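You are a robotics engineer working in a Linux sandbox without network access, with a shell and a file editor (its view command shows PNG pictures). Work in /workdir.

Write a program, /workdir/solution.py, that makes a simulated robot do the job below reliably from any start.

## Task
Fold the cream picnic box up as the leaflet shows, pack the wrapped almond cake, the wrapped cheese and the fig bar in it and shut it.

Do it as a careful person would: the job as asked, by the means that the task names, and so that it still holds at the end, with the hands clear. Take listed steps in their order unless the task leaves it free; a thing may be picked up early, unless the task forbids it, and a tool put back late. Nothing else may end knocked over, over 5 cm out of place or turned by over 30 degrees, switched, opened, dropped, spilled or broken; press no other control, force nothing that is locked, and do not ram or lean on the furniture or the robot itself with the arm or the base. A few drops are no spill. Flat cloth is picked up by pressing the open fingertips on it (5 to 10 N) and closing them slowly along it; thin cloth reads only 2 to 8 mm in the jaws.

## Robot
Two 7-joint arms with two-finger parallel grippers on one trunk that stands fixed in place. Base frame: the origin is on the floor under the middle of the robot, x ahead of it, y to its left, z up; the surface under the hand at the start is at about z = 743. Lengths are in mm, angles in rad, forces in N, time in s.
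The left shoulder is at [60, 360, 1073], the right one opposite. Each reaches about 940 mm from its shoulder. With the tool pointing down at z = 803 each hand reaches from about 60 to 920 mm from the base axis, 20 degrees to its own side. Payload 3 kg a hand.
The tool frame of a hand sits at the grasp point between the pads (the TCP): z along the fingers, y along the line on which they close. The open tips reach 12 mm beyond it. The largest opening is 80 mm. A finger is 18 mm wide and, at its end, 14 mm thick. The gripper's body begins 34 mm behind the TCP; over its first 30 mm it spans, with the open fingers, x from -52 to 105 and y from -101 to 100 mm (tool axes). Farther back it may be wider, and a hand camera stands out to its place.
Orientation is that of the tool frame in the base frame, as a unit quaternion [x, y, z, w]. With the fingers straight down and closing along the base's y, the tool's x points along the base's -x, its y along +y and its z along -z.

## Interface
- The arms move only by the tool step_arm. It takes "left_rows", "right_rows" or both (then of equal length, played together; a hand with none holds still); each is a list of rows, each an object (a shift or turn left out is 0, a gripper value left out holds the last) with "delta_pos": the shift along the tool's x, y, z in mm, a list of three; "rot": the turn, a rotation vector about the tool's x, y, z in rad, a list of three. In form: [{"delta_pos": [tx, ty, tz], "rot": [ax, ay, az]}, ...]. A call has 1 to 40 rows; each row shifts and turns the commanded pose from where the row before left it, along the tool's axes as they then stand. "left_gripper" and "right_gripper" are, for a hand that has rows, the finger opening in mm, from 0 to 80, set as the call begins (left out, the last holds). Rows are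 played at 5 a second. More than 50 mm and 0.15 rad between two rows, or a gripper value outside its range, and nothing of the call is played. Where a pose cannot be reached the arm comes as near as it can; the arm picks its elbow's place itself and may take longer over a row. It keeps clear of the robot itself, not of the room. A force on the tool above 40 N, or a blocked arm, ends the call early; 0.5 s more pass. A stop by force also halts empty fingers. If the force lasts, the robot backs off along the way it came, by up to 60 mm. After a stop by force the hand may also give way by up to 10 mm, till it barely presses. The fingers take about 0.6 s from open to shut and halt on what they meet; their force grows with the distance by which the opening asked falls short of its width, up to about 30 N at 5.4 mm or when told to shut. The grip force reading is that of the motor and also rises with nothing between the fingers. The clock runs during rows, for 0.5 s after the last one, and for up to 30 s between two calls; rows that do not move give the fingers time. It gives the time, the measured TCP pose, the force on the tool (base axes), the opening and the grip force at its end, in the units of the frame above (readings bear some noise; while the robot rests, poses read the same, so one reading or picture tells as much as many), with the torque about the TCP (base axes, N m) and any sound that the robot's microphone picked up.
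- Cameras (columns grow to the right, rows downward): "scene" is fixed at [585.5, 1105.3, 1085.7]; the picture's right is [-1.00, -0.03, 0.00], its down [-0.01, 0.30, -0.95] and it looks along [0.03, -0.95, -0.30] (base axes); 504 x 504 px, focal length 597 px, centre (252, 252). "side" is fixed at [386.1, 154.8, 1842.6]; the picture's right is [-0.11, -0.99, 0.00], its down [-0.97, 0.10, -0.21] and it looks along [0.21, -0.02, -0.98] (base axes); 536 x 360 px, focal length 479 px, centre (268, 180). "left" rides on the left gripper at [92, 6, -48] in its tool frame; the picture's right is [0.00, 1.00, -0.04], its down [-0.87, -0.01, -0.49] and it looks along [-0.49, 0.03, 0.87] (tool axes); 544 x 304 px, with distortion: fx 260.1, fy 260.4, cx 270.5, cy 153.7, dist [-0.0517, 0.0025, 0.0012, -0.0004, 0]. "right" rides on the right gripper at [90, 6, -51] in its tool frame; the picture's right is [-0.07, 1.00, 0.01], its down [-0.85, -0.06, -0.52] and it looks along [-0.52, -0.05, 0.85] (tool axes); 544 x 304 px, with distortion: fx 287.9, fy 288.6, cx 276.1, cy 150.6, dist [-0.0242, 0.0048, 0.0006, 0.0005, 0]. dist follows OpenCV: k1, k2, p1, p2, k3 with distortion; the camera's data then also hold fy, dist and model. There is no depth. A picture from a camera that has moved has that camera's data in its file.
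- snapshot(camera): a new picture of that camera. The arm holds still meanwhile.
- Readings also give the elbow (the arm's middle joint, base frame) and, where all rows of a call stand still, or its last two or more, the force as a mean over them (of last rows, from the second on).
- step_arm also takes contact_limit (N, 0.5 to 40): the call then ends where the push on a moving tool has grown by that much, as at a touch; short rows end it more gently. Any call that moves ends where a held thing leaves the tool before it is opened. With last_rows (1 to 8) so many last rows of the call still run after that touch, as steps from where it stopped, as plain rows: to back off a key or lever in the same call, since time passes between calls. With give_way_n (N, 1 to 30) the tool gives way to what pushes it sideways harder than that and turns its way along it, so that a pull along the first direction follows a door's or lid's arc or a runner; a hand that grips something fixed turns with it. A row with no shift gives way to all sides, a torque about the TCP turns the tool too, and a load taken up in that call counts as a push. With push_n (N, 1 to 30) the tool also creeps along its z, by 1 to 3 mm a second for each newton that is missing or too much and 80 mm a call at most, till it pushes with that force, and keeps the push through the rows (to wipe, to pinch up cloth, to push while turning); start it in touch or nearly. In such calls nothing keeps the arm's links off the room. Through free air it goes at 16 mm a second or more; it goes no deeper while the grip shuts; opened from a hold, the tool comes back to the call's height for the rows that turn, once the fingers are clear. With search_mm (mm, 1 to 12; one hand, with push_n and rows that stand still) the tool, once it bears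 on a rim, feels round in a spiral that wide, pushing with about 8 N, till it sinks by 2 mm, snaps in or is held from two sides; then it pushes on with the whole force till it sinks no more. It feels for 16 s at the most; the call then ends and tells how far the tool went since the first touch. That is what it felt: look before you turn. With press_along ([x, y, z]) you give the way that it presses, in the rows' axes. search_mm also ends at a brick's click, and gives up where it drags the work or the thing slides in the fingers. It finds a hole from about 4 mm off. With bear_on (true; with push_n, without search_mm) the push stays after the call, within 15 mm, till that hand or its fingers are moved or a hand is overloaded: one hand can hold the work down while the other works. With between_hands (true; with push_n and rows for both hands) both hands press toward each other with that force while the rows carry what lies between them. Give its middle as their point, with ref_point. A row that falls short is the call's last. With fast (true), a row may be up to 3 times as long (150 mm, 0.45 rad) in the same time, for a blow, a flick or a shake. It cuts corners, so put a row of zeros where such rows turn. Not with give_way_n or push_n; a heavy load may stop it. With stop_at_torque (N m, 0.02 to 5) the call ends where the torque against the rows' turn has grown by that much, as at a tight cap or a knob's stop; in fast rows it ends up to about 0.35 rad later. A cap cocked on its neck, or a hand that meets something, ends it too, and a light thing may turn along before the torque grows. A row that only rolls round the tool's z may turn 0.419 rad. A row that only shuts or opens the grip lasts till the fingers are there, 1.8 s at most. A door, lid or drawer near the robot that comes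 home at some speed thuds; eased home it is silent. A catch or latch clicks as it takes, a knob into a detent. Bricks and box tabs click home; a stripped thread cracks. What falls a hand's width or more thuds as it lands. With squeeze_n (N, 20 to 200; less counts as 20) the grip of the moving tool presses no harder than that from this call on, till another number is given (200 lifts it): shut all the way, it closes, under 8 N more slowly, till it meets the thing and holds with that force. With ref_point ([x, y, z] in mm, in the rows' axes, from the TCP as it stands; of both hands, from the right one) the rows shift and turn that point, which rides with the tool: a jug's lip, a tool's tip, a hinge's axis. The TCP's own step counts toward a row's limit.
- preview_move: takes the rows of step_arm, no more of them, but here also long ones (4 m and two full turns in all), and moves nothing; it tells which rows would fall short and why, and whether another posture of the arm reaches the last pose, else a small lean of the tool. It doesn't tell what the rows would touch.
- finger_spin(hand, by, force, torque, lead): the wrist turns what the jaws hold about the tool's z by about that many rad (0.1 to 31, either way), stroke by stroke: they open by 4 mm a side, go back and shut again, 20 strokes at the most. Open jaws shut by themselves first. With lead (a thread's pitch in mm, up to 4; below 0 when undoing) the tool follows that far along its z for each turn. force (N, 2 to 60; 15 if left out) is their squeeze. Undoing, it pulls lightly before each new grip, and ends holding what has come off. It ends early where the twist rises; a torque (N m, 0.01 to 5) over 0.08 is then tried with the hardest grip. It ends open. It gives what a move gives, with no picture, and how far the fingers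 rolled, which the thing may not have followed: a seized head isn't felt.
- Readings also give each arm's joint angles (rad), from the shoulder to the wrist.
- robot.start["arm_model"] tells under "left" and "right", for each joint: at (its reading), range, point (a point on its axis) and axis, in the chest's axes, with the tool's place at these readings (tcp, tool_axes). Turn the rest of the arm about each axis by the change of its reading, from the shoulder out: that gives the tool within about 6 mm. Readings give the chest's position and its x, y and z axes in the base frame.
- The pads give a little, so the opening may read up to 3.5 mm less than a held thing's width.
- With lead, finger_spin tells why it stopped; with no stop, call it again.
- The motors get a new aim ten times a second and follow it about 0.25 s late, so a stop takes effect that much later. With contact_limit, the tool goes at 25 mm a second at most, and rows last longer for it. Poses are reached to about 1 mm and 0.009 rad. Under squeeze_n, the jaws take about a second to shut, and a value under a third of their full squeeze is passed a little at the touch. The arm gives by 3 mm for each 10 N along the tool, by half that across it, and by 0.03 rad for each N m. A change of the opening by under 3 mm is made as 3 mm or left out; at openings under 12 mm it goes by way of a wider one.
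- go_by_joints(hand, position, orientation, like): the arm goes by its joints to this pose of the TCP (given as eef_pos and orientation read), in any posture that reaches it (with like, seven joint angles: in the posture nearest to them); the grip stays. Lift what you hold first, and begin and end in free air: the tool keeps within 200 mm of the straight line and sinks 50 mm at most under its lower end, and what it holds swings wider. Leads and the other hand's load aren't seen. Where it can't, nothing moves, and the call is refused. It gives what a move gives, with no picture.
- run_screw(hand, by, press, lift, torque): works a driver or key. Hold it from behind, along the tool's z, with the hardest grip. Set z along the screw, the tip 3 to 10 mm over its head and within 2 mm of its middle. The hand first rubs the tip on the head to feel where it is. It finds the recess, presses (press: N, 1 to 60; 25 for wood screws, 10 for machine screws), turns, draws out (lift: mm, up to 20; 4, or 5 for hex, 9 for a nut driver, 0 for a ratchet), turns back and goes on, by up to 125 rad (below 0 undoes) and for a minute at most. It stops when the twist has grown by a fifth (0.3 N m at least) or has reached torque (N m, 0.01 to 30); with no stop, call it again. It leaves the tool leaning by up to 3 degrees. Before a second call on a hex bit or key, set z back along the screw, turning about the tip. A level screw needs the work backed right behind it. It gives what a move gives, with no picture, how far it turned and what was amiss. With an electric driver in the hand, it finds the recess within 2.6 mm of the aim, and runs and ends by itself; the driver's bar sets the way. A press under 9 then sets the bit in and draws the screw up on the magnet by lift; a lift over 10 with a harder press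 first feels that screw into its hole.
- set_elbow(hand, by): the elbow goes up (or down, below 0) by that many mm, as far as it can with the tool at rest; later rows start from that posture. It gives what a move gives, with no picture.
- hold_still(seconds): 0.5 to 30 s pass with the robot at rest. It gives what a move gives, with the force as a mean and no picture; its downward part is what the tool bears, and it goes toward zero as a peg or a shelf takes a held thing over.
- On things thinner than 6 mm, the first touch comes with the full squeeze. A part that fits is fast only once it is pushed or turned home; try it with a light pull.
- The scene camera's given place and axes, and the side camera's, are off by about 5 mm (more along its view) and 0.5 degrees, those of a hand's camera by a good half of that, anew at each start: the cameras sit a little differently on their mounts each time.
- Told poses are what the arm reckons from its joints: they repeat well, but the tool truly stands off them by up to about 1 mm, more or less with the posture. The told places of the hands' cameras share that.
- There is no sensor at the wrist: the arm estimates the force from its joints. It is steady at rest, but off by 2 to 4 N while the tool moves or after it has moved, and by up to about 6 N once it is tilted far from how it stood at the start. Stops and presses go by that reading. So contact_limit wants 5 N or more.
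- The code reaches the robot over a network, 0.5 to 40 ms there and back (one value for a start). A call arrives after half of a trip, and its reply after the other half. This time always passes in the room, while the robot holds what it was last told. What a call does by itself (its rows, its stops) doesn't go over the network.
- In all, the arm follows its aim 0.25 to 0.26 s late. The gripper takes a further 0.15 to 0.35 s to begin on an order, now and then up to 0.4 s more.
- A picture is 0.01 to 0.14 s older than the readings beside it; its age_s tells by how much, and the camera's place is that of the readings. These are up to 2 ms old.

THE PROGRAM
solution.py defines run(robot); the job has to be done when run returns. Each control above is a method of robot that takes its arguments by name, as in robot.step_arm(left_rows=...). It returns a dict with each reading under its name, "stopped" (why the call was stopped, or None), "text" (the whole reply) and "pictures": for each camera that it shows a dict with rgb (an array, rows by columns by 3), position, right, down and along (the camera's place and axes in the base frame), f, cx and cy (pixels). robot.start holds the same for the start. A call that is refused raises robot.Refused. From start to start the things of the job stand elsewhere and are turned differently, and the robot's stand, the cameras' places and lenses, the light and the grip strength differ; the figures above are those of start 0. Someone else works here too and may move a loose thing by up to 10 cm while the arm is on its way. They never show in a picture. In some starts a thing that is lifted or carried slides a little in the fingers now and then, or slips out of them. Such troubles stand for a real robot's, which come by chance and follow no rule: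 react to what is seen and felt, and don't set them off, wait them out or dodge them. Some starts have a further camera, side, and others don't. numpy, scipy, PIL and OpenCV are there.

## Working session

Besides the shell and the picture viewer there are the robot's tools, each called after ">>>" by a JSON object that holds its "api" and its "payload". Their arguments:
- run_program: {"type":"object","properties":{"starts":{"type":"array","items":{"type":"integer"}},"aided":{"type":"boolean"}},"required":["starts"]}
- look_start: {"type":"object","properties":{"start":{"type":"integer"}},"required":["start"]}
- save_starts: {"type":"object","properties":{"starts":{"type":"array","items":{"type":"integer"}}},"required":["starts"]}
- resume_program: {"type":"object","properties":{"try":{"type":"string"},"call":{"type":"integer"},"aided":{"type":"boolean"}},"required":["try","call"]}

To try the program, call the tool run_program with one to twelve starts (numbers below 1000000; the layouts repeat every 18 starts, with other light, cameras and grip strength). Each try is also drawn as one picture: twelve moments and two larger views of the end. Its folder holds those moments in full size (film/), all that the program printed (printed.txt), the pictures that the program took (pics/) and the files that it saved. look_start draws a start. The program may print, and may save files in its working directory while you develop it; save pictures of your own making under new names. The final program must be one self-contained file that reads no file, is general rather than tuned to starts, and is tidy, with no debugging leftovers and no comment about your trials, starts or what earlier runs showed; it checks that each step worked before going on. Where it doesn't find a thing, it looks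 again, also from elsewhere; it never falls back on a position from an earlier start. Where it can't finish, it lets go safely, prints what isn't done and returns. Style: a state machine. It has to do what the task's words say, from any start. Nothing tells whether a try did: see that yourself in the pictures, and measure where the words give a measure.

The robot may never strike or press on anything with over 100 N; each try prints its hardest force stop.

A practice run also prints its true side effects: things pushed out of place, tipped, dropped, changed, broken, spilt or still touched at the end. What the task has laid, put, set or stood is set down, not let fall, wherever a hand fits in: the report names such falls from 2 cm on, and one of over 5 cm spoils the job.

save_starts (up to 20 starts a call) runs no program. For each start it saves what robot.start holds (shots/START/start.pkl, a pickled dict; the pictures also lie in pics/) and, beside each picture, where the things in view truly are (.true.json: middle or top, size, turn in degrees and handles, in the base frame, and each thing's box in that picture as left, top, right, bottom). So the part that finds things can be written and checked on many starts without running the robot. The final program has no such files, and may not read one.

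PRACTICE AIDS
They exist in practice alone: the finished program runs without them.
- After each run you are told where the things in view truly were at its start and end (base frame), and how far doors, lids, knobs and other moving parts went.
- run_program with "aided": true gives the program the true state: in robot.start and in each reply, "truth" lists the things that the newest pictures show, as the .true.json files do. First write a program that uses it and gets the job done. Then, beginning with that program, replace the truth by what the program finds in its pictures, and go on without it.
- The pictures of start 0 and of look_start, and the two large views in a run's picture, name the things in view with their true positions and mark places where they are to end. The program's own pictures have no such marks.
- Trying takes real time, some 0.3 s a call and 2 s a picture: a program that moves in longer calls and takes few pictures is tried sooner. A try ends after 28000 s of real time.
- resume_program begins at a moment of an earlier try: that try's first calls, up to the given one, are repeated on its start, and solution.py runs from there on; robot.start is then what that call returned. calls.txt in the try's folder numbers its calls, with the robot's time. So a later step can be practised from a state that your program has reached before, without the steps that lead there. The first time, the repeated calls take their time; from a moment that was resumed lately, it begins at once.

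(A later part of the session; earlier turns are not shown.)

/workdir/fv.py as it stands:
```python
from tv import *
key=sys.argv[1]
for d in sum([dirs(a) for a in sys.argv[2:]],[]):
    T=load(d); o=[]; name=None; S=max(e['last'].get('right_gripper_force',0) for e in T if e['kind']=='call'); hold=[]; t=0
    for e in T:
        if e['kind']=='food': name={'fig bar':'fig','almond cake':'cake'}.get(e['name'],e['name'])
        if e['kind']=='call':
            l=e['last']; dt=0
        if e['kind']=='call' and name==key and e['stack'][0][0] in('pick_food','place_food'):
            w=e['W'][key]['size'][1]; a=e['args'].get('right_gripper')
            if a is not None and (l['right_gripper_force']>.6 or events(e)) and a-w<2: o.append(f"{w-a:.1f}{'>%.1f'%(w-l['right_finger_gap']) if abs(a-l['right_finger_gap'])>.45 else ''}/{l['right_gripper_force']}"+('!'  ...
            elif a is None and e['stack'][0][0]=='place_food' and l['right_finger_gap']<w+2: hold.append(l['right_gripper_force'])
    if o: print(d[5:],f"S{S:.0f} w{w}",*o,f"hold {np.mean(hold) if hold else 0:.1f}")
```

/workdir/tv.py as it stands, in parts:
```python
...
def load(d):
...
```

>>> {"api": "run_program", "payload": {"starts": [180,188,190,194,195,199,210,211], "aided": true}}

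```text
start 180: the program ran to its end; ended at 956 s after 581 calls; force stops 2, the hardest at 48 N; side effects: none; picture: runs/063_start180/film.png
truly, at the start (base frame, mm): cream picnic box middle [586.0, 234.0, 744.0], turned 11.0 degrees; wrapped almond cake middle [550.0, -223.0, 764.0], turned -33.0 degrees; cream picnic box inside top [586.0, 235.0, 746.0], turned 11.0 degrees; wrapped cheese middle [589.0, -130.0, 763.0], turned -19.0 degrees; fig bar middle [636.0, -75.0, 762.0], turned -31.0 degrees; cream picnic box back wall middle [562.0, 359.0, 744.0], turned to -0.0 degrees (shut 90.0, open 0.0); cream picnic box left back ear middle [442.0, 335.0, 744.0], turned to 0.0 degrees (shut 90.0, open 0.0); cream picnic box left side middle [466.0, 210.0, 744.0], turned to 0.0 degrees (shut 90.0, open 0.0); cream picnic box right back ear middle [682.0, 381.0, 744.0], turned to 0.0 degrees (shut 90.0, open 0.0); cream picnic box lid middle [539.0, 478.0, 744.0], turned to 0.0 degrees (shut 90.0, open 0.0); cream picnic box right side middle [706.0, 257.0, 744.0], turned to 0.0 degrees (shut 90.0, open 0.0); picnic serving board middle [594.0, -148.0, 748.0], turned 143.0 degrees; cream picnic box left lid wing middle [428.0, 460.0, 744.0], turned to 0.0 degrees (shut 90.0, open 0.0); cream picnic box right lid wing middle [648.0, 503.0, 744.0], turned to 0.0 degrees (shut 90.0, open 0.0); cream picnic box front wall middle [611.0, 109.0, 744.0], turned to -0.0 degrees (shut 90.0, open 0.0); cream picnic box left front ear middle [491.0, 85.0, 744.0], turned to -0.0 degrees (shut 90.0, open 0.0)
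truly, at the end (base frame, mm): cream picnic box middle [589.0, 133.0, 744.0], turned 32.0 degrees; cream picnic box inside top [588.0, 135.0, 746.0], turned 32.0 degrees; wrapped cheese middle [603.0, 180.0, 755.0], turned 121.0 degrees; fig bar middle [610.0, 95.0, 754.0], turned 32.0 degrees; cream picnic box wall top middle [641.0, 50.0, 796.0], turned to 79.3 degrees (shut 90.0, open 0.0); cream picnic box front wall middle [643.0, 47.0, 770.0], turned to 89.5 degrees (shut 90.0, open 0.0); cream picnic box back wall middle [534.0, 220.0, 770.0], turned to 87.6 degrees (shut 90.0, open 0.0); cream picnic box inner wall middle [639.0, 53.0, 772.0], turned to 99.7 degrees (shut 90.0, open 0.0); cream picnic box lid flap middle [637.0, 57.0, 773.0], turned to 87.0 degrees (shut 90.0, open 0.0); cream picnic box left back ear middle [479.0, 180.0, 770.0], turned to 89.7 degrees (shut 90.0, open 0.0); cream picnic box left front ear middle [584.0, 14.0, 770.0], turned to 89.6 degrees (shut 90.0, open 0.0); cream picnic box right front ear middle [698.0, 86.0, 770.0], turned to 89.6 degrees (shut 90.0, open 0.0); cream picnic box lid middle [585.0, 139.0, 795.0], turned to 92.7 degrees (shut 90.0, open 0.0); picnic serving board middle [594.0, -148.0, 748.0], turned 143.0 degrees; cream picnic box left lid wing middle [508.0, 87.0, 775.0], turned to 87.9 degrees (shut 90.0, open 0.0); cream picnic box left side middle [507.0, 82.0, 770.0], turned to 89.3 degrees (shut 90.0, open 0.0)
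truly, parts that move: cream picnic box back wall turns from 90 (shut) to 0 (open) degrees: -0 at the start, -1.8 to 90.5 on the way, 87.6 at the end; cream picnic box left back ear turns from 90 (shut) to 0 (open) degrees: 0 at the start, 0 to 159.1 on the way, 89.7 at the end; cream picnic box left side turns from 90 (shut) to 0 (open) degrees: 0 at the start, 0 to 132.7 on the way, 89.3 at the end; cream picnic box right back ear turns from 90 (shut) to 0 (open) degrees: 0 at the start, 0 to 166.7 on the way, 89.4 at the end; cream picnic box lid turns from 90 (shut) to 0 (open) degrees: 0 at the start, -5.5 to 92.7 on the way, 92.7 at the end; cream picnic box right side turns from 90 (shut) to 0 (open) degrees: 0 at the start, 0 to 133.8 on the way, 89.3 at the end; cream picnic box left lid wing turns from 90 (shut) to 0 (open) degrees: 0 at the start, 0 to 154 on the way, 87.9 at the end; cream picnic box right lid wing turns from 90 (shut) to 0 (open) degrees: 0 at the start, 0 to 153.4 on the way, 87.9 at the end
fold_back_ears: stopped in row 24 (left hand): the force on the tool passed its limit at 42 N (the readings are from after the stop); the commanded pose is now the measured one
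crease_wings: stopped in row 2 (left hand): the arm was blocked (hand on something outside); the commanded pose is now the measured one
shut_lid: stopped in row 5 (left hand): the force on the tool passed its limit at 48 N (the readings are from after the stop); the commanded pose is now the measured one

start 188: the program ran to its end; ended at 848 s after 533 calls; force stops 2, the hardest at 41 N; side effects: none; picture: runs/063_start188/film.png
truly, at the start (base frame, mm): cream picnic box middle [568.0, 99.0, 734.0], turned 54.0 degrees; wrapped almond cake middle [467.0, -218.0, 755.0], turned 70.0 degrees; cream picnic box inside top [567.0, 100.0, 735.0], turned 54.0 degrees; wrapped cheese middle [536.0, -253.0, 753.0], turned 157.0 degrees; fig bar middle [605.0, -256.0, 752.0], turned 101.0 degrees; cream picnic box back wall middle [466.0, 175.0, 734.0], turned to -0.0 degrees (shut 90.0, open 0.0); cream picnic box left side middle [495.0, 1.0, 734.0], turned to 0.0 degrees (shut 90.0, open 0.0); picnic serving board middle [543.0, -235.0, 738.0], turned 91.0 degrees; cream picnic box left back ear middle [393.0, 76.0, 734.0], turned to 0.0 degrees (shut 90.0, open 0.0); cream picnic box right side middle [641.0, 197.0, 734.0], turned to 0.0 degrees (shut 90.0, open 0.0); cream picnic box front wall middle [670.0, 23.0, 734.0], turned to -0.0 degrees (shut 90.0, open 0.0); cream picnic box right back ear middle [539.0, 272.0, 734.0], turned to 0.0 degrees (shut 90.0, open 0.0); cream picnic box left front ear middle [598.0, -75.0, 734.0], turned to -0.0 degrees (shut 90.0, open 0.0); cream picnic box wall top middle [693.0, 6.0, 734.0], turned to -0.0 degrees (shut 90.0, open 0.0); cream picnic box lid middle [367.0, 247.0, 734.0],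 turned to 0.0 degrees (shut 90.0, open 0.0); cream picnic box left lid wing middle [298.0, 159.0, 734.0], turned to 0.0 degrees (shut 90.0, open 0.0)
truly, at the end (base frame, mm): cream picnic box middle [579.0, 149.0, 734.0], turned 33.0 degrees; wrapped almond cake middle [468.0, -218.0, 755.0], turned 70.0 degrees; cream picnic box inside top [578.0, 150.0, 735.0], turned 33.0 degrees; wrapped cheese middle [543.0, -252.0, 753.0], turned 157.0 degrees; fig bar middle [603.0, -254.0, 752.0], turned 102.0 degrees; cream picnic box left side middle [497.0, 95.0, 759.0], turned to 88.7 degrees (shut 90.0, open 0.0); cream picnic box wall top middle [633.0, 66.0, 786.0], turned to 78.8 degrees (shut 90.0, open 0.0); cream picnic box left front ear middle [576.0, 29.0, 760.0], turned to 89.6 degrees (shut 90.0, open 0.0); cream picnic box left back ear middle [468.0, 193.0, 760.0], turned to 90.8 degrees (shut 90.0, open 0.0); cream picnic box inner wall middle [631.0, 70.0, 761.0], turned to 100.2 degrees (shut 90.0, open 0.0); cream picnic box front wall middle [635.0, 64.0, 759.0], turned to 89.6 degrees (shut 90.0, open 0.0); picnic serving board middle [543.0, -235.0, 738.0], turned 91.0 degrees; cream picnic box right front ear middle [689.0, 104.0, 760.0], turned to 89.6 degrees (shut 90.0, open 0.0); cream picnic box back wall middle [510.0, 253.0, 744.0], turned to 23.4 degrees (shut 90.0, open 0.0); cream picnic box right side middle [660.0, 202.0, 759.0], turned to 88.9 degrees (shut 90.0, open 0.0); cream picnic box right back ear middle [584.0, 266.0, 760.0], turned to 96.2 degrees (shut 90.0, open 0.0)
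truly, parts that move: cream picnic box back wall turns from 90 (shut) to 0 (open) degrees: -0 at the start, -1.6 to 28.1 on the way, 23.4 at the end; cream picnic box left side turns from 90 (shut) to 0 (open) degrees: 0 at the start, 0 to 134 on the way, 88.7 at the end; cream picnic box left back ear turns from 90 (shut) to 0 (open) degrees: 0 at the start, 0 to 158.3 on the way, 90.8 at the end; cream picnic box right side turns from 90 (shut) to 0 (open) degrees: 0 at the start, 0 to 134.4 on the way, 88.9 at the end; cream picnic box front wall turns from 90 (shut) to 0 (open) degrees: -0 at the start, -0.4 to 91 on the way, 89.6 at the end; cream picnic box right back ear turns from 90 (shut) to 0 (open) degrees: 0 at the start, -0.3 to 166.9 on the way, 96.2 at the end; cream picnic box left front ear turns from 90 (shut) to 0 (open) degrees: -0 at the start, -0.3 to 132 on the way, 89.6 at the end; cream picnic box wall top turns from 90 (shut) to 0 (open) degrees: -0 at the start, -0 to 97.7 on the way, 78.8 at the end
fold_back_ears: stopped in row 25 (right hand): the force on the tool passed its limit at 41 N (the readings are from after the stop); the commanded pose is now the measured one
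The fig bar has not come up.
pick_food: stopped in row 1 (right hand): the force on the tool passed its limit at 40 N (the readings are from after the stop); the commanded pose is now the measured one
The fig bar has not come up.
The fig bar has not come up.
Not done: packing the fig bar, packing the almond cake, packing the cheese, shutting the lid

start 190: the program ran to its end; ended at 781 s after 481 calls; force stops 0; side effects: none; picture: runs/063_start190/film.png
truly, at the start (base frame, mm): cream picnic box middle [609.0, 181.0, 740.0], turned 21.0 degrees; wrapped almond cake middle [656.0, -187.0, 760.0], turned -118.0 degrees; cream picnic box inside top [608.0, 182.0, 741.0], turned 21.0 degrees; wrapped cheese middle [735.0, -225.0, 759.0], turned 151.0 degrees; fig bar middle [791.0, -267.0, 758.0], turned -125.0 degrees; cream picnic box left side middle [495.0, 138.0, 740.0], turned to 0.0 degrees (shut 90.0, open 0.0); cream picnic box left back ear middle [450.0, 256.0, 740.0], turned to 0.0 degrees (shut 90.0, open 0.0); cream picnic box back wall middle [564.0, 300.0, 740.0], turned to -0.0 degrees (shut 90.0, open 0.0); cream picnic box left front ear middle [540.0, 18.0, 740.0], turned to -0.0 degrees (shut 90.0, open 0.0); cream picnic box left lid wing middle [415.0, 378.0, 740.0], turned to 0.0 degrees (shut 90.0, open 0.0); cream picnic box front wall middle [654.0, 62.0, 740.0], turned to -0.0 degrees (shut 90.0, open 0.0); cream picnic box lid middle [521.0, 414.0, 740.0], turned to 0.0 degrees (shut 90.0, open 0.0); cream picnic box right side middle [723.0, 224.0, 740.0], turned to 0.0 degrees (shut 90.0, open 0.0); cream picnic box right back ear middle [678.0, 342.0, 740.0], turned to 0.0 degrees (shut 90.0, open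 0.0); cream picnic box wall top middle [664.0, 35.0, 740.0], turned to -0.0 degrees (shut 90.0, open 0.0); cream picnic box inner wall middle [674.0, 8.0, 740.0], turned to 0.0 degrees (shut 90.0, open 0.0)
truly, at the end (base frame, mm): cream picnic box middle [579.0, 147.0, 740.0], turned 32.0 degrees; wrapped almond cake middle [535.0, 155.0, 752.0], turned -58.0 degrees; wrapped cheese middle [597.0, 193.0, 751.0], turned -58.0 degrees; fig bar middle [603.0, 109.0, 750.0], turned -148.0 degrees; cream picnic box wall top middle [632.0, 64.0, 792.0], turned to 78.1 degrees (shut 90.0, open 0.0); cream picnic box front wall middle [633.0, 61.0, 766.0], turned to 89.6 degrees (shut 90.0, open 0.0); cream picnic box inner wall middle [630.0, 67.0, 767.0], turned to 101.0 degrees (shut 90.0, open 0.0); cream picnic box lid flap middle [627.0, 71.0, 768.0], turned to 86.8 degrees (shut 90.0, open 0.0); cream picnic box back wall middle [524.0, 234.0, 766.0], turned to 87.6 degrees (shut 90.0, open 0.0); cream picnic box right back ear middle [584.0, 267.0, 766.0], turned to 89.8 degrees (shut 90.0, open 0.0); cream picnic box right front ear middle [689.0, 100.0, 766.0], turned to 89.6 degrees (shut 90.0, open 0.0); cream picnic box left front ear middle [575.0, 28.0, 766.0], turned to 89.6 degrees (shut 90.0, open 0.0); cream picnic box left back ear middle [469.0, 194.0, 766.0], turned to 89.7 degrees (shut 90.0, open 0.0); cream picnic box lid middle [575.0, 153.0, 790.0], turned to 93.0 degrees (shut 90.0, open 0.0); cream picnic box right lid wing middle [655.0, 200.0, 770.0], turned to 89.1 degrees (shut 90.0, open 0.0); cream picnic box right side middle [661.0, 199.0, 766.0], turned to 89.3 degrees (shut 90.0, open 0.0)
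truly, parts that move: cream picnic box left side turns from 90 (shut) to 0 (open) degrees: 0 at the start, 0 to 134.1 on the way, 89.3 at the end; cream picnic box left back ear turns from 90 (shut) to 0 (open) degrees: 0 at the start, 0 to 160.4 on the way, 89.7 at the end; cream picnic box back wall turns from 90 (shut) to 0 (open) degrees: -0 at the start, -1 to 90.6 on the way, 87.6 at the end; cream picnic box left front ear turns from 90 (shut) to 0 (open) degrees: -0 at the start, -0.2 to 129 on the way, 89.6 at the end; cream picnic box left lid wing turns from 90 (shut) to 0 (open) degrees: 0 at the start, 0 to 149.9 on the way, 87.9 at the end; cream picnic box front wall turns from 90 (shut) to 0 (open) degrees: -0 at the start, -0.3 to 91 on the way, 89.6 at the end; cream picnic box lid turns from 90 (shut) to 0 (open) degrees: 0 at the start, -5.4 to 93 on the way, 93 at the end; cream picnic box right side turns from 90 (shut) to 0 (open) degrees: 0 at the start, 0 to 134.6 on the way, 89.3 at the end

start 194: the program ran to its end; ended at 829 s after 512 calls; force stops 1, the hardest at 44 N; side effects: none; picture: runs/063_start194/film.png
truly, at the start (base frame, mm): cream picnic box middle [536.0, 297.0, 741.0], turned 13.0 degrees; wrapped almond cake middle [739.0, -172.0, 761.0], turned -89.0 degrees; cream picnic box inside top [536.0, 299.0, 742.0], turned 13.0 degrees; wrapped cheese middle [652.0, -138.0, 760.0], turned -37.0 degrees; fig bar middle [570.0, -145.0, 758.0], turned -53.0 degrees; picnic serving board middle [644.0, -157.0, 745.0], turned -92.0 degrees; cream picnic box right side middle [655.0, 325.0, 741.0], turned to 0.0 degrees (shut 90.0, open 0.0); cream picnic box front wall middle [565.0, 173.0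, 741.0], turned to -0.0 degrees (shut 90.0, open 0.0); cream picnic box right front ear middle [684.0, 201.0, 741.0], turned to -0.0 degrees (shut 90.0, open 0.0); picnic box leaflet middle [856.0, 258.0, 872.0], turned -96.0 degrees; cream picnic box wall top middle [571.0, 145.0, 741.0], turned to -0.0 degrees (shut 90.0, open 0.0); cream picnic box back wall middle [507.0, 421.0, 741.0], turned to -0.0 degrees (shut 90.0, open 0.0); cream picnic box right back ear middle [626.0, 449.0, 741.0], turned to 0.0 degrees (shut 90.0, open 0.0); cream picnic box inner wall middle [578.0, 118.0, 741.0], turned to 0.0 degrees (shut 90.0, open 0.0); cream picnic box left side middle [417.0, 270.0, 741.0], turned to 0.0 degrees (shut 90.0, open 0.0); cream picnic box left front ear middle [446.0, 146.0, 741.0], turned to -0.0 degrees (shut 90.0, open 0.0)
truly, at the end (base frame, mm): cream picnic box middle [575.0, 148.0, 741.0], turned 32.0 degrees; wrapped almond cake middle [530.0, 158.0, 753.0], turned -59.0 degrees; cream picnic box inside top [574.0, 150.0, 742.0], turned 32.0 degrees; wrapped cheese middle [590.0, 195.0, 752.0], turned 122.0 degrees; fig bar middle [600.0, 111.0, 750.0], turned 31.0 degrees; cream picnic box wall top middle [627.0, 64.0, 793.0], turned to 79.2 degrees (shut 90.0, open 0.0); cream picnic box front wall middle [629.0, 62.0, 767.0], turned to 89.5 degrees (shut 90.0, open 0.0); cream picnic box inner wall middle [625.0, 68.0, 768.0], turned to 99.9 degrees (shut 90.0, open 0.0); cream picnic box lid flap middle [623.0, 71.0, 769.0], turned to 86.7 degrees (shut 90.0, open 0.0); cream picnic box left front ear middle [570.0, 29.0, 767.0], turned to 89.6 degrees (shut 90.0, open 0.0); cream picnic box back wall middle [521.0, 235.0, 767.0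], turned to 87.6 degrees (shut 90.0, open 0.0); cream picnic box right front ear middle [684.0, 100.0, 767.0], turned to 89.6 degrees (shut 90.0, open 0.0); cream picnic box right back ear middle [581.0, 268.0, 767.0], turned to 89.6 degrees (shut 90.0, open 0.0); cream picnic box left back ear middle [465.0, 196.0, 767.0], turned to 89.7 degrees (shut 90.0, open 0.0); picnic serving board middle [644.0, -157.0, 745.0], turned -92.0 degrees; cream picnic box lid middle [571.0, 154.0, 791.0], turned to 93.1 degrees (shut 90.0, open 0.0)
truly, parts that move: cream picnic box right side turns from 90 (shut) to 0 (open) degrees: 0 at the start, 0 to 134.8 on the way, 89.4 at the end; cream picnic box front wall turns from 90 (shut) to 0 (open) degrees: -0 at the start, -0.2 to 90.5 on the way, 89.5 at the end; cream picnic box right front ear turns from 90 (shut) to 0 (open) degrees: -0 at the start, -0.8 to 128.4 on the way, 89.6 at the end; cream picnic box wall top turns from 90 (shut) to 0 (open) degrees: -0 at the start, -0 to 98 on the way, 79.2 at the end; cream picnic box back wall turns from 90 (shut) to 0 (open) degrees: -0 at the start, -1.7 to 90.5 on the way, 87.6 at the end; cream picnic box right back ear turns from 90 (shut) to 0 (open) degrees: 0 at the start, -0.7 to 170.3 on the way, 89.6 at the end; cream picnic box inner wall turns from 90 (shut) to 0 (open) degrees: 0 at the start, 0 to 112.1 on the way, 99.9 at the end; cream picnic box left side turns from 90 (shut) to 0 (open) degrees: 0 at the start, 0 to 134 on the way, 89.4 at the end
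fold_back_ears: stopped in row 25 (left hand): the force on the tool passed its limit at 44 N (the readings are from after the stop); the commanded pose is now the measured one

start 195: the program ran to its end; ended at 853 s after 526 calls; force stops 1, the hardest at 41 N; side effects: none; picture: runs/063_start195/film.png
truly, at the start (base frame, mm): cream picnic box middle [526.0, 208.0, 742.0], turned 16.0 degrees; wrapped almond cake middle [539.0, -115.0, 761.0], turned -19.0 degrees; cream picnic box inside top [525.0, 210.0, 743.0], turned 16.0 degrees; wrapped cheese middle [628.0, -109.0, 759.0], turned 72.0 degrees; fig bar middle [705.0, -109.0, 759.0], turned 117.0 degrees; picnic serving board middle [625.0, -125.0, 745.0], turned 83.0 degrees; cream picnic box back wall middle [491.0, 331.0, 742.0], turned to -0.0 degrees (shut 90.0, open 0.0); cream picnic box right side middle [643.0, 242.0, 742.0], turned to 0.0 degrees (shut 90.0, open 0.0); cream picnic box left side middle [408.0, 175.0, 742.0], turned to 0.0 degrees (shut 90.0, open 0.0); cream picnic box inner wall middle [577.0, 31.0, 742.0], turned to 0.0 degrees (shut 90.0, open 0.0); cream picnic box right back ear middle [608.0, 364.0, 742.0], turned to 0.0 degrees (shut 90.0, open 0.0); cream picnic box left back ear middle [374.0, 296.0, 742.0], turned to 0.0 degrees (shut 90.0, open 0.0); cream picnic box front wall middle [561.0, 86.0, 742.0], turned to -0.0 degrees (shut 90.0, open 0.0); cream picnic box wall top middle [569.0, 58.0, 742.0], turned to -0.0 degrees (shut 90.0, open 0.0); cream picnic box right front ear middle [678.0, 120.0, 742.0], turned to -0.0 degrees (shut 90.0, open 0.0); cream picnic box left front ear middle [444.0, 52.0, 742.0], turned to -0.0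 degrees (shut 90.0, open 0.0)
truly, at the end (base frame, mm): cream picnic box middle [576.0, 145.0, 742.0], turned 32.0 degrees; wrapped almond cake middle [531.0, 152.0, 754.0], turned 122.0 degrees; wrapped cheese middle [592.0, 192.0, 752.0], turned 123.0 degrees; fig bar middle [599.0, 106.0, 751.0], turned 32.0 degrees; cream picnic box wall top middle [628.0, 62.0, 793.0], turned to 78.8 degrees (shut 90.0, open 0.0); cream picnic box back wall middle [521.0, 232.0, 767.0], turned to 87.6 degrees (shut 90.0, open 0.0); cream picnic box front wall middle [630.0, 59.0, 767.0], turned to 89.6 degrees (shut 90.0, open 0.0); cream picnic box left back ear middle [466.0, 192.0, 767.0], turned to 89.7 degrees (shut 90.0, open 0.0); cream picnic box inner wall middle [626.0, 65.0, 769.0], turned to 100.2 degrees (shut 90.0, open 0.0); cream picnic box lid flap middle [624.0, 69.0, 769.0], turned to 86.7 degrees (shut 90.0, open 0.0); cream picnic box right front ear middle [685.0, 98.0, 767.0], turned to 89.6 degrees (shut 90.0, open 0.0); cream picnic box left front ear middle [571.0, 26.0, 767.0], turned to 89.6 degrees (shut 90.0, open 0.0); cream picnic box lid middle [572.0, 151.0, 791.0], turned to 93.1 degrees (shut 90.0, open 0.0); picnic serving board middle [625.0, -125.0, 745.0], turned 83.0 degrees; cream picnic box left lid wing middle [495.0, 99.0, 771.0], turned to 87.9 degrees (shut 90.0, open 0.0); cream picnic box left side middle [494.0, 93.0, 767.0], turned to 89.4 degrees (shut 90.0, open 0.0)
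truly, parts that move: cream picnic box back wall turns from 90 (shut) to 0 (open) degrees: -0 at the start, -1.6 to 90.5 on the way, 87.6 at the end; cream picnic box right side turns from 90 (shut) to 0 (open) degrees: 0 at the start, 0 to 134.7 on the way, 89.4 at the end; cream picnic box left side turns from 90 (shut) to 0 (open) degrees: 0 at the start, 0 to 134.1 on the way, 89.4 at the end; cream picnic box inner wall turns from 90 (shut) to 0 (open) degrees: 0 at the start, 0 to 114.6 on the way, 100.2 at the end; cream picnic box right back ear turns from 90 (shut) to 0 (open) degrees: 0 at the start, -0.6 to 168.1 on the way, 89.4 at the end; cream picnic box left back ear turns from 90 (shut) to 0 (open) degrees: 0 at the start, 0 to 157.1 on the way, 89.7 at the end; cream picnic box front wall turns from 90 (shut) to 0 (open) degrees: -0 at the start, -0.4 to 90.6 on the way, 89.6 at the end; cream picnic box wall top turns from 90 (shut) to 0 (open) degrees: -0 at the start, -0 to 98 on the way, 78.8 at the end
fold_back_ears: stopped in row 25 (left hand): the force on the tool passed its limit at 41 N (the readings are from after the stop); the commanded pose is now the measured one

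start 199: the program ran to its end; ended at 817 s after 504 calls; force stops 1, the hardest at 40 N; side effects: none; picture: runs/063_start199/film.png
truly, at the start (base frame, mm): cream picnic box middle [617.0, 280.0, 751.0], turned 8.0 degrees; wrapped almond cake middle [674.0, -123.0, 771.0], turned 47.0 degrees; cream picnic box inside top [617.0, 282.0, 752.0], turned 8.0 degrees; wrapped cheese middle [594.0, -99.0, 770.0], turned -101.0 degrees; fig bar middle [744.0, -165.0, 770.0], turned -103.0 degrees; picnic serving board middle [667.0, -130.0, 755.0], turned 74.0 degrees; cream picnic box back wall middle [600.0, 406.0, 751.0], turned to -0.0 degrees (shut 90.0, open 0.0); cream picnic box left side middle [496.0, 264.0, 751.0], turned to 0.0 degrees (shut 90.0, open 0.0); cream picnic box left back ear middle [479.0, 389.0, 751.0], turned to 0.0 degrees (shut 90.0, open 0.0); cream picnic box right side middle [738.0, 296.0, 751.0], turned to 0.0 degrees (shut 90.0, open 0.0); cream picnic box right back ear middle [721.0, 422.0, 751.0], turned to 0.0 degrees (shut 90.0, open 0.0); cream picnic box inner wall middle [641.0, 97.0, 751.0], turned to 0.0 degrees (shut 90.0, open 0.0); cream picnic box front wall middle [634.0, 154.0, 751.0], turned to -0.0 degrees (shut 90.0, open 0.0); cream picnic box left front ear middle [513.0, 137.0, 751.0], turned to -0.0 degrees (shut 90.0, open 0.0); cream picnic box wall top middle [638.0, 125.0, 751.0], turned to -0.0 degrees (shut 90.0, open 0.0); cream picnic box lid middle [584.0, 527.0, 751.0], turned to 0.0 degrees (shut 90.0, open 0.0)
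truly, at the end (base frame, mm): cream picnic box middle [573.0, 147.0, 751.0], turned 33.0 degrees; wrapped almond cake middle [526.0, 153.0, 763.0], turned 123.0 degrees; cream picnic box inside top [572.0, 148.0, 752.0], turned 33.0 degrees; wrapped cheese middle [588.0, 193.0, 762.0], turned -57.0 degrees; fig bar middle [598.0, 108.0, 762.0], turned -147.0 degrees; cream picnic box wall top middle [626.0, 64.0, 803.0], turned to 78.2 degrees (shut 90.0, open 0.0); cream picnic box front wall middle [628.0, 62.0, 777.0], turned to 89.6 degrees (shut 90.0, open 0.0); cream picnic box inner wall middle [624.0, 67.0, 778.0], turned to 100.8 degrees (shut 90.0, open 0.0); cream picnic box back wall middle [517.0, 233.0, 777.0], turned to 87.6 degrees (shut 90.0, open 0.0); cream picnic box lid flap middle [622.0, 71.0, 779.0], turned to 86.7 degrees (shut 90.0, open 0.0); cream picnic box left front ear middle [570.0, 28.0, 777.0], turned to 89.6 degrees (shut 90.0, open 0.0); cream picnic box left back ear middle [462.0, 193.0, 777.0], turned to 89.7 degrees (shut 90.0, open 0.0); cream picnic box right back ear middle [577.0, 267.0, 777.0], turned to 89.7 degrees (shut 90.0, open 0.0); cream picnic box right front ear middle [683.0, 101.0, 777.0], turned to 89.6 degrees (shut 90.0, open 0.0); picnic serving board middle [667.0, -130.0, 755.0], turned 74.0 degrees; cream picnic box lid middle [569.0, 153.0, 801.0], turned to 93.0 degrees (shut 90.0, open 0.0)
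truly, parts that move: cream picnic box back wall turns from 90 (shut) to 0 (open) degrees: -0 at the start, -1.7 to 90.5 on the way, 87.6 at the end; cream picnic box left side turns from 90 (shut) to 0 (open) degrees: 0 at the start, 0 to 131.3 on the way, 89.4 at the end; cream picnic box left back ear turns from 90 (shut) to 0 (open) degrees: 0 at the start, 0 to 159.5 on the way, 89.7 at the end; cream picnic box right side turns from 90 (shut) to 0 (open) degrees: 0 at the start, 0 to 134.2 on the way, 89.4 at the end; cream picnic box right back ear turns from 90 (shut) to 0 (open) degrees: 0 at the start, 0 to 166.5 on the way, 89.7 at the end; cream picnic box inner wall turns from 90 (shut) to 0 (open) degrees: 0 at the start, 0 to 113.2 on the way, 100.8 at the end; cream picnic box front wall turns from 90 (shut) to 0 (open) degrees: -0 at the start, -0 to 90.8 on the way, 89.6 at the end; cream picnic box left front ear turns from 90 (shut) to 0 (open) degrees: -0 at the start, -0.1 to 131.1 on the way, 89.6 at the end
fold_back_ears: stopped in row 24 (left hand): the force on the tool passed its limit at 40 N (the readings are from after the stop); the commanded pose is now the measured one

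start 210: the program ran to its end; ended at 830 s after 510 calls; force stops 1, the hardest at 43 N; side effects: none; picture: runs/063_start210/film.png
truly, at the start (base frame, mm): cream picnic box middle [651.0, 251.0, 745.0], turned 10.0 degrees; wrapped almond cake middle [603.0, -173.0, 765.0], turned -34.0 degrees; cream picnic box inside top [651.0, 253.0, 747.0], turned 10.0 degrees; wrapped cheese middle [654.0, -97.0, 763.0], turned -88.0 degrees; fig bar middle [735.0, -69.0, 764.0], turned 129.0 degrees; picnic serving board middle [671.0, -119.0, 749.0], turned 133.0 degrees; cream picnic box left side middle [531.0, 231.0, 745.0], turned to 0.0 degrees (shut 90.0, open 0.0); cream picnic box left front ear middle [552.0, 105.0, 745.0], turned to -0.0 degrees (shut 90.0, open 0.0); cream picnic box left back ear middle [510.0, 356.0, 745.0], turned to 0.0 degrees (shut 90.0, open 0.0); cream picnic box inner wall middle [682.0, 69.0, 745.0], turned to 0.0 degrees (shut 90.0, open 0.0); cream picnic box front wall middle [672.0, 126.0, 745.0], turned to -0.0 degrees (shut 90.0, open 0.0); cream picnic box back wall middle [630.0, 377.0, 745.0], turned to -0.0 degrees (shut 90.0, open 0.0); cream picnic box wall top middle [677.0, 97.0, 745.0], turned to -0.0 degrees (shut 90.0, open 0.0); cream picnic box left lid wing middle [498.0, 482.0, 745.0], turned to 0.0 degrees (shut 90.0, open 0.0); cream picnic box right side middle [772.0, 272.0, 745.0], turned to 0.0 degrees (shut 90.0, open 0.0)
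truly, at the end (base frame, mm): cream picnic box middle [577.0, 146.0, 745.0], turned 32.0 degrees; wrapped almond cake middle [531.0, 154.0, 757.0], turned 122.0 degrees; cream picnic box inside top [576.0, 148.0, 747.0], turned 32.0 degrees; wrapped cheese middle [592.0, 191.0, 755.0], turned -58.0 degrees; fig bar middle [601.0, 107.0, 756.0], turned -148.0 degrees; cream picnic box wall top middle [629.0, 63.0, 797.0], turned to 79.1 degrees (shut 90.0, open 0.0); cream picnic box front wall middle [631.0, 60.0, 771.0], turned to 89.6 degrees (shut 90.0, open 0.0); cream picnic box back wall middle [522.0, 233.0, 771.0], turned to 87.6 degrees (shut 90.0, open 0.0); cream picnic box inner wall middle [627.0, 66.0, 772.0], turned to 100.0 degrees (shut 90.0, open 0.0); cream picnic box lid flap middle [624.0, 70.0, 772.0], turned to 86.5 degrees (shut 90.0, open 0.0); cream picnic box right front ear middle [686.0, 99.0, 771.0], turned to 89.6 degrees (shut 90.0, open 0.0); cream picnic box left back ear middle [467.0, 193.0, 771.0], turned to 89.8 degrees (shut 90.0, open 0.0); cream picnic box right back ear middle [582.0, 266.0, 771.0], turned to 89.7 degrees (shut 90.0, open 0.0); cream picnic box left front ear middle [572.0, 27.0, 771.0], turned to 89.6 degrees (shut 90.0, open 0.0); picnic serving board middle [671.0, -119.0, 749.0], turned 133.0 degrees; cream picnic box lid middle [573.0, 152.0, 795.0], turned to 93.3 degrees (shut 90.0, open 0.0)
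truly, parts that move: cream picnic box left side turns from 90 (shut) to 0 (open) degrees: 0 at the start, 0 to 133.4 on the way, 89.4 at the end; cream picnic box left front ear turns from 90 (shut) to 0 (open) degrees: -0 at the start, -0.2 to 129.2 on the way, 89.6 at the end; cream picnic box left back ear turns from 90 (shut) to 0 (open) degrees: 0 at the start, 0 to 161 on the way, 89.8 at the end; cream picnic box inner wall turns from 90 (shut) to 0 (open) degrees: 0 at the start, 0 to 113.8 on the way, 100 at the end; cream picnic box front wall turns from 90 (shut) to 0 (open) degrees: -0 at the start, -0.7 to 90.8 on the way, 89.6 at the end; cream picnic box back wall turns from 90 (shut) to 0 (open) degrees: -0 at the start, -1.8 to 90.6 on the way, 87.6 at the end; cream picnic box wall top turns from 90 (shut) to 0 (open) degrees: -0 at the start, -0 to 97.5 on the way, 79.1 at the end; cream picnic box left lid wing turns from 90 (shut) to 0 (open) degrees: 0 at the start, 0 to 151 on the way, 87.9 at the end
fold_back_ears: stopped in row 24 (left hand): the force on the tool passed its limit at 43 N (the readings are from after the stop); the commanded pose is now the measured one

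start 211: the program ran to its end; ended at 873 s after 511 calls; force stops 1, the hardest at 42 N; side effects: none; picture: runs/063_start211/film.png
truly, at the start (base frame, mm): cream picnic box middle [675.0, 243.0, 738.0], turned 18.0 degrees; wrapped almond cake middle [669.0, -98.0, 759.0], turned -37.0 degrees; cream picnic box inside top [675.0, 244.0, 740.0], turned 18.0 degrees; wrapped cheese middle [644.0, -168.0, 757.0], turned 147.0 degrees; fig bar middle [592.0, -243.0, 757.0], turned -28.0 degrees; picnic serving board middle [650.0, -179.0, 743.0], turned -32.0 degrees; cream picnic box left side middle [559.0, 206.0, 738.0], turned to 0.0 degrees (shut 90.0, open 0.0); cream picnic box left front ear middle [597.0, 84.0, 738.0], turned to -0.0 degrees (shut 90.0, open 0.0); cream picnic box left back ear middle [521.0, 327.0, 738.0], turned to 0.0 degrees (shut 90.0, open 0.0); cream picnic box front wall middle [714.0, 121.0, 738.0], turned to -0.0 degrees (shut 90.0, open 0.0); cream picnic box back wall middle [637.0, 364.0, 738.0], turned to -0.0 degrees (shut 90.0, open 0.0); cream picnic box wall top middle [722.0, 94.0, 738.0], turned to -0.0 degrees (shut 90.0, open 0.0); cream picnic box inner wall middle [731.0, 67.0, 738.0], turned to 0.0 degrees (shut 90.0, open 0.0); cream picnic box right side middle [792.0, 279.0, 738.0], turned to 0.0 degrees (shut 90.0, open 0.0); cream picnic box left lid wing middle [492.0, 450.0, 738.0], turned to 0.0 degrees (shut 90.0, open 0.0); cream picnic box right front ear middle [830.0, 158.0, 738.0], turned to -0.0 degrees (shut 90.0, open 0.0)
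truly, at the end (base frame, mm): cream picnic box middle [580.0, 147.0, 738.0], turned 33.0 degrees; wrapped almond cake middle [534.0, 154.0, 750.0], turned 123.0 degrees; wrapped cheese middle [593.0, 194.0, 749.0], turned -57.0 degrees; fig bar middle [604.0, 108.0, 748.0], turned 33.0 degrees; cream picnic box wall top middle [634.0, 64.0, 790.0], turned to 77.8 degrees (shut 90.0, open 0.0); cream picnic box back wall middle [524.0, 233.0, 764.0], turned to 87.6 degrees (shut 90.0, open 0.0); cream picnic box front wall middle [636.0, 62.0, 764.0], turned to 89.6 degrees (shut 90.0, open 0.0); cream picnic box inner wall middle [632.0, 68.0, 766.0], turned to 101.2 degrees (shut 90.0, open 0.0); cream picnic box left back ear middle [469.0, 192.0, 764.0], turned to 89.5 degrees (shut 90.0, open 0.0); cream picnic box lid flap middle [630.0, 71.0, 766.0], turned to 86.7 degrees (shut 90.0, open 0.0); cream picnic box right back ear middle [584.0, 267.0, 764.0], turned to 89.5 degrees (shut 90.0, open 0.0); cream picnic box right front ear middle [691.0, 101.0, 764.0], turned to 89.6 degrees (shut 90.0, open 0.0); cream picnic box lid middle [576.0, 153.0, 788.0], turned to 93.0 degrees (shut 90.0, open 0.0); picnic serving board middle [650.0, -179.0, 743.0], turned -32.0 degrees; cream picnic box left lid wing middle [502.0, 100.0, 768.0], turned to 92.9 degrees (shut 90.0, open 0.0); cream picnic box right lid wing middle [655.0, 200.0, 768.0], turned to 90.3 degrees (shut 90.0, open 0.0)
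truly, parts that move: cream picnic box left side turns from 90 (shut) to 0 (open) degrees: 0 at the start, 0 to 132.1 on the way, 89.4 at the end; cream picnic box left front ear turns from 90 (shut) to 0 (open) degrees: -0 at the start, -0.1 to 131.7 on the way, 89.6 at the end; cream picnic box left back ear turns from 90 (shut) to 0 (open) degrees: 0 at the start, 0 to 159.7 on the way, 89.5 at the end; cream picnic box front wall turns from 90 (shut) to 0 (open) degrees: -0 at the start, -0.3 to 90.9 on the way, 89.6 at the end; cream picnic box back wall turns from 90 (shut) to 0 (open) degrees: -0 at the start, -1.5 to 90.5 on the way, 87.6 at the end; cream picnic box wall top turns from 90 (shut) to 0 (open) degrees: -0 at the start, -0 to 97.5 on the way, 77.8 at the end; cream picnic box inner wall turns from 90 (shut) to 0 (open) degrees: 0 at the start, 0 to 117 on the way, 101.2 at the end; cream picnic box right side turns from 90 (shut) to 0 (open) degrees: 0 at the start, 0 to 133.1 on the way, 89.4 at the end
fold_back_ears: stopped in row 24 (left hand): the force on the tool passed its limit at 42 N (the readings are from after the stop); the commanded pose is now the measured one
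```

```bash
cd /workdir; python3 tv.py 63_180;  python3 tv.py 63_188; for s in 199 190; do python3 tv.py 63_$s fold_back_ears; done
```

```text
063_start180 |find_blank@0 (0,2,-5,-0.2 a94) |crease_sides@13 m83/83 (0,1,1,-0.1 a93) |check_tray@29 (1,1,1,-0.1 a94 R32/33 L33/35 RB0/1 LB0/1) |raise_sides@35 m90/90 |check_tray@47 (1,1,1,-0.0 a82 R77/77 L76/76 RB0/0 LB0/0) |fold_back_ears@54 m69/71 [60 STOP row 24 (left hand): the force on the tool passed its limit at 42 N ] <<fold_back_ears: stopped in row 24 (left hand): the force on the tool passed its limit at 42 N (the readings are from after the stop); the commanded pose is now the measured one>> |recover@60 m43/80 |check_tray@67 (0,1,1,-0.2 a83 R71/71 L76/76 RB55/54 LB0/0) |fold_back_ears@73 m68/66 |check_tray@87 (0,1,1,0.0 a85 R70/70 L76/76 RB98/97 LB92/92) |hold_tray@93 m78/76 |fold_front_ears@97 |check_front@105 (1,1,1,0.0 a68 F-0/0 LF70/74 RF72/74) |raise_front@112 |check_front@120 (1,1,1,0.2 a72 F47/47 LF70/74 RF75/78) |roll_front@127 |lock_front@141 [147 heard: click, click] (0,0,1,0.1 a93) |move_box@160 m89/91 |check_lid@168 (0,0,1,0.1 a89 B0/-0 Fl-1/0 RW-2/0 LW-3/1) |fold_back@174 m92/92 |check_lid@192 (0,-1,1,-0.1 a75 B27/0 Fl58/54 RW72/0 LW2/1) |crease_wings@198 m67/67 [207 STOP row 2 (left hand): the arm was blocked (hand on something outside)] <<crease_wings: stopped in row 2 (left hand): the arm was blocked (hand on something outside); the commanded pose is now the measured one>> |recover@207 [210 SHORT r row 15: the arm would meet the other arm; short by 20.0 mm and 0.0 rad] [211 SHORT r row 1: the arm would meet the other arm; short by 14.0 mm and 0.0 rad)] m60/60 |check_lid@214 (0,-1,1,0.2 a80 B18/20 Fl53/54 RW2/1 LW0/0) |crease_wings@221 m77/76 |check_lid@235 (0,-1,1,-0.1 a80 B18/19 Fl54/54 RW38/37 LW32/33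) |raise_wings@241 m78/78 |check_lid@254 (1,-1,1,-0.2 a85 B17/17 Fl53/54 RW89/89 LW88/89) |find_food@260 a50 |find_food@273 a60 |pick_food@286 w52 (fig 2,-1,0 -0d s-4.8,-1.2,-0.7 a68) w77 w77 w52 |place_food@342 m73/70 w79 w72 |find_food@352 a99 |pick_food@368 w70 (alm 1,0,-1 -0d s-0.9,-1.1,-0.1 a100) w94 w92 w36 |place_food@429 m82/81 w92 w95 |find_food@439 a86 |pick_food@452 w70 (che 0,0,1 0d s-1.6,-1.2,-1.7 a96) w81 w94 w43 |place_food@510 m85/85 w95 w95 |check_lid@520 (1,-1,1,-0.2 a85 B17/17 Fl52/54 RW90/89 LW88/89) |shut_lid@527 m50/50 [537 STOP row 5 (left hand): the force on the tool passed its limit at 48 N ] <<shut_lid: stopped in row 5 (left hand): the force on the tool passed its limit at 48 N (the readings are from after the stop); the commanded pose is now the measured one>> |recover@537 m30/35 |check_lid@543 (1,-1,1,0.1 a75 B20/23 Lid30/27 Fl61/54 RW85/86 LW86/87) |shut_lid@549 m40/40 |check_shut@573 (a91 Lid89.8) END L=89 R=89 LF=90 RF=90 LB=90 RB=89 F=90 T=79 I=100 B=88 Lid=93 LW=88 RW=88 Fl=87 cake(-35,34,14) cheese(37,32,13) fig(-2,-44,12)
063_start188 |find_blank@0 (0,2,3,-0.1 a88) |crease_sides@13 m79/80 (0,2,1,-0.0 a88) |check_tray@34 (0,3,1,0.2 a89 R31/33 L35/37 RB0/1 LB2/1) |raise_sides@40 m62/72 |check_tray@52 (0,3,1,0.1 a84 R77/77 L77/77 RB0/-0 LB0/-0) |fold_back_ears@58 m67/34 [64 STOP row 25 (right hand): the force on the tool passed its limit at 41 N ] <<fold_back_ears: stopped in row 25 (right hand): the force on the tool passed its limit at 41 N (the readings are from after the stop); the commanded pose is now the measured one>> |recover@64 m28/46 |check_tray@72 (1,3,1,0.3 a82 R70/70 L77/77 RB58/56 LB0/-0) |fold_back_ears@78 m63/41 |check_tray@92 (0,3,1,0.1 a83 R69/70 L77/77 RB100/97 LB95/91) |hold_tray@99 m67/70 |fold_front_ears@103 |check_front@111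 (1,3,1,-0.1 a55 F-0/0 LF65/75 RF70/74) |raise_front@118 |check_front@126 (1,3,1,-0.2 a60 F48/47 LF68/75 RF72/78) |roll_front@134 |lock_front@148 [154 heard: click, click] (0,2,1,-0.0 a88) |move_box@167 m74/86 |check_lid@175 (0,2,1,0.1 a87 B0/-0 Fl-1/0 RW-2/0 LW-2/1) |fold_back@181 m99/99 |check_lid@199 (1,1,1,0.3 a86 B27/0 Fl55/54 RW-1/0 LW-1/1) |crease_wings@205 m96/95 F32 |check_lid@219 (0,1,1,0.4 a84 B28/28 Fl55/54 RW33/35 LW31/35) |raise_wings@225 m95/97 |check_lid@238 (1,1,1,0.3 a74 B23/23 Fl55/54 RW91/89 LW91/89) |find_food@244 a79 |pick_food@266 w86 (fig 1,1,-1 0d s-1.6,-0.8,0.2 a83) w85 w44 w72 <<The fig bar has not come up.>> |find_food@385 a69 |pick_food@407 w73 (fig 1,1,-1 -0d s-1.6,-0.9,0.2 a84) w85 [415 STOP row 1 (right hand): the force on the tool passed its limit at 40 N ] <<pick_food: stopped in row 1 (right hand): the force on the tool passed its limit at 40 N (the readings are from after the stop); the commanded pose is now the measured one>> |recover@415 m92/91 |check_lid@420 (1,1,1,0.3 a76 B23/23 Fl55/54 RW91/89 LW92/89) |find_food@427 a80 |pick_food@449 w85 (fig 1,1,-1 -0d s-1.5,-0.7,0.3 a81) w85 w42 w84 <<The fig bar has not come up.>> |find_food@467 a70 |pick_food@489 w73 (fig 1,0,-1 -0d s-1.6,-0.9,0.1 a83) w86 w43 w86 <<The fig bar has not come up.>> |find_food@507 a70 |give_up@529 <<Not done: packing the fig bar, packing the almond cake, packing the cheese, shutting the lid>> END L=89 R=89 LF=90 RF=90 LB=91 RB=96 F=90 T=79 I=100 B=23 Lid=-2 LW=89 RW=89 Fl=54 cake(-294,-246,23) cheese(-250,-316,21) fig(-201,-350,20)
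56 pinch:843 R(-114,-60,109.9)F(0,0,1)g40.0>39.9/0.0
58 pinch:845 R(-102,-59,27.6)F(0,0,0)
59 pinch:846 R(-102,-60,28.0)F(0,0,1)g0.0>2.7/35.5 L=80 box=498,303,749,3/0
60 fold_e:1005 L(132,121,87.1)F(-1,0,-3)g0.0>0.0/28.3 box=497,303,749,3/0
61 fold_e:1006 L(72,108,25.2)F(0,1,-1) L=82 R=86 RB=88 F=1 B=-2 box=492,293,750,2/1 STOP row 24 (left hand): the force on the tool passed its limit at 40 N 
<< fold_back_ears: stopped in row 24 (left hand): the force on the tool passed its limit at 40 N (the readings are from after the stop); the commanded pose is now the measured one
75 pinch:843 R(-117,-60,110.3)F(0,-1,-0)g40.0>39.5/0.1
77 pinch:845 R(-102,-60,28.9)F(-1,0,0)
78 pinch:846 R(-101,-59,29.3)F(-1,0,1)g0.0>2.7/36.2 L=80 box=490,295,749,3/0
79 fold_e:1005 L(134,121,88.6)F(-1,1,-2)g0.0>0.0/28.1
80 fold_e:1006 L(80,66,17.2)F(-2,2,-1) RB=166 box=491,294,749,2/0
81 fold_e:1008
82 fold_e:1009 L(83,133,97.5)F(0,1,-2) RB=97 box=490,295,749,3/0
83 fold_e:1005 L(-134,123,98.9)F(0,0,-2)g0.0>0.0/27.7
84 fold_e:1006 L(-75,71,30.1)F(1,2,-1) LB=160
85 fold_e:1008 LB=159 box=489,295,749,3/0
86 fold_e:1009 L(-85,133,110.3)F(0,1,-3) LB=92 box=490,295,749,3/0
87 releas:849 R(-102,-59,29.1)F(-1,0,-0)g40.0>39.9/0.0 L=75
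88 releas:850 R(-109,-67,127.5)F(1,0,-1)
58 pinch:843 R(-115,-60,109.5)F(2,-3,-1)g40.0>39.9/0.0
60 pinch:845 R(-101,-60,28.7)F(1,-1,-1)
61 pinch:846 R(-101,-60,28.5)F(0,-1,1)g0.0>2.6/33.8 L=80 box=502,301,738,3/0
62 fold_e:1005 L(132,122,87.9)F(-3,-2,0)g0.0>0.0/25.1
63 fold_e:1006 L(79,65,17.9)F(-4,0,2) R=75 RB=162 F=1 box=503,299,738,2/0
64 fold_e:1008 R=73
65 fold_e:1009 L(82,133,98.4)F(-3,0,-0) RB=94 box=502,300,738,3/0
66 fold_e:1005 L(-133,120,101.0)F(-3,-1,-0)g0.0>0.0/26.1 LW=1
67 fold_e:1006 L(-74,71,30.1)F(-2,2,1) LB=160
68 fold_e:1008
69 fold_e:1009 L(-84,133,110.0)F(-3,1,0) LB=92
70 releas:849 R(-101,-60,28.4)F(0,0,-2)g40.0>39.9/0.0 L=77
71 releas:850 R(-108,-67,126.4)F(1,0,-1)
```

```bash
cd /workdir && python3 - <<'E'
import json,glob
for d in sorted(glob.glob('shots/*'),key=lambda s:int(s.split('/')[1])):
    if int(d.split('/')[1])>17: continue
    for f in glob.glob(d+'/pics/*.true.json'):
        j=json.load(open(f)); j=j if isinstance(j,list) else j.get('things',j)
        L=[x for x in j if 'leaflet' in x['name']]
        if L: x=L[0]; print(d,{k:x[k] for k in x if k in('centre','size','yaw','tilt','middle')}); break
E
python3 tv.py 63_180 shut_lid | head -12; python3 tv.py 63_180 crease_wings | head -12; python3 tv.py 63_188 407 415;  python3 fv.py fig 63_188
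```

```text
shots/10 {'centre': [942.0, 191.0, 871.0], 'size': [420.0, 193.0, 265.0], 'yaw': -98.0, 'tilt': 0}
528 shut_l:1367 R(-1,-157,105.8)F(0,-1,-1)g60.0>59.5/0.1
529 shut_l:1368
530 shut_l:1369 R(0,-143,70.9)F(-1,-2,-2)
531 shut_l:1370 L(-1,379,121.3)F(2,1,0)g80.0>79.8/0.1
533 shut_l:1372 R(1,-112,38.0)F(-1,-4,-1)
534 shut_l:1373 L(1,302,96.2)F(3,17,5) R(2,-120,39.5)F(-1,-15,1) Lid=-5 box=580,143,756,32/8 cake=533,154,765/122/8 cheese=595,191,764/122/8 fig=601,106,774/32/8
535 shut_l:1374 L(3,-21,215.1)F(1,6,11) Lid=64 RW=88 box=577,152,743,32/0 cake=531,160,757/122/0 cheese=593,197,756/121/0 fig=599,112,755/32/0
536 shut_l:1376 L(2,-24,214.4)F(1,-1,8) R(0,-197,110.7)F(0,-3,-3) Lid=63 LW=88 RW=87 box=578,150,742,32/0 cake=531,158,756/122/0 cheese=594,195,755/121/0 fig=600,110,754/32/0
537 shut_l:1377 L(5,-43,218.9)F(2,0,4) R=88 Lid=62 LW=87 RW=86 box=588,136,742,32/0 cake=540,145,756/122/0 cheese=603,183,755/121/0 fig=609,98,754/32/0 STOP row 5 (left hand): the force on the tool passed its limit at 48 N 
<< shut_lid: stopped in row 5 (left hand): the force on the tool passed its limit at 48 N (the readings are from after the stop); the commanded pose is now the measured one
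550 shut_l:1367 R(0,-158,106.0)F(-1,-2,-1)g60.0>59.5/0.0
551 shut_l:1368
199 crease:1198 L(141,257,148.8)F(0,-2,-0)g60.0>59.8/0.0 B=27
200 crease:1198 R(-141,256,148.2)F(0,-2,-2)g60.0>60.1/0.1
202 crease:1200 L(140,258,79.9)F(0,-2,0) R(-140,258,79.6)F(-1,-1,-1) B=26
203 crease:1201 L(141,258,18.4)F(-1,-3,-0) R(-141,258,17.1)F(0,-1,-0) B=25 box=572,155,771,32/16
204 crease:1202 L(135,259,17.9)F(5,-3,-0) R(-135,259,16.7)F(-7,-1,-1) Lid=-3 LW=0 box=572,155,770,32/16
205 crease:1203 L(146,255,6.9)F(11,-1,-0) R(-146,256,4.3)F(-11,-1,-2) B=24 Lid=-6 LW=2 RW=2 box=571,154,769,32/14
206 crease:1210 L(145,256,2.9)F(23,1,2) R(-146,257,1.1)F(-25,-2,3) B=23 Lid=-1 LW=9 RW=10 box=570,158,777,32/20
207 crease:1211 L(147,256,3.3)F(4,-1,1) R(-147,257,1.2)F(-3,-1,0) B=22 Lid=-4 LW=1 RW=1 box=571,155,768,32/14 STOP row 2 (left hand): the arm was blocked (hand on something outside)
<< crease_wings: stopped in row 2 (left hand): the arm was blocked (hand on something outside); the commanded pose is now the measured one
222 crease:1198 L(141,258,149.7)F(-1,-4,0)g60.0>59.8/0.0
223 crease:1198 R(-141,258,149.1)F(0,-1,-1)g60.0>60.1/0.0
225 crease:1200 L(140,257,79.5)F(-1,-1,0) R(-140,257,79.0)F(0,0,-1)
408 pick_f:1292 R(-200,-351,59.9)F(0,-2,-0)
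409 view:780
411 pick_f:1296 R(-203,-350,40.1)F(-1,-1,0)g43.1>43.5/0.1
412 view:780
414 pick_f:1299 R(-202,-351,27.2)F(-9,-2,22) cake=467,-218,754/70/0 cheese=537,-253,753/156/1 fig=602,-255,751/102/0
415 grip_g:1286 R(-202,-351,27.4)F(-2,-2,2)g41.1>41.6/1.2 cake=468,-218,754/70/0 cheese=538,-253,753/157/1 fig=602,-255,752/102/0 STOP row 1 (right hand): the force on the tool passed its limit at 40 N 
<< pick_food: stopped in row 1 (right hand): the force on the tool passed its limit at 40 N (the readings are from after the stop); the commanded pose is now the measured one
063_start188 S34 w33.0 1.7/0.7 hold 0.0
```

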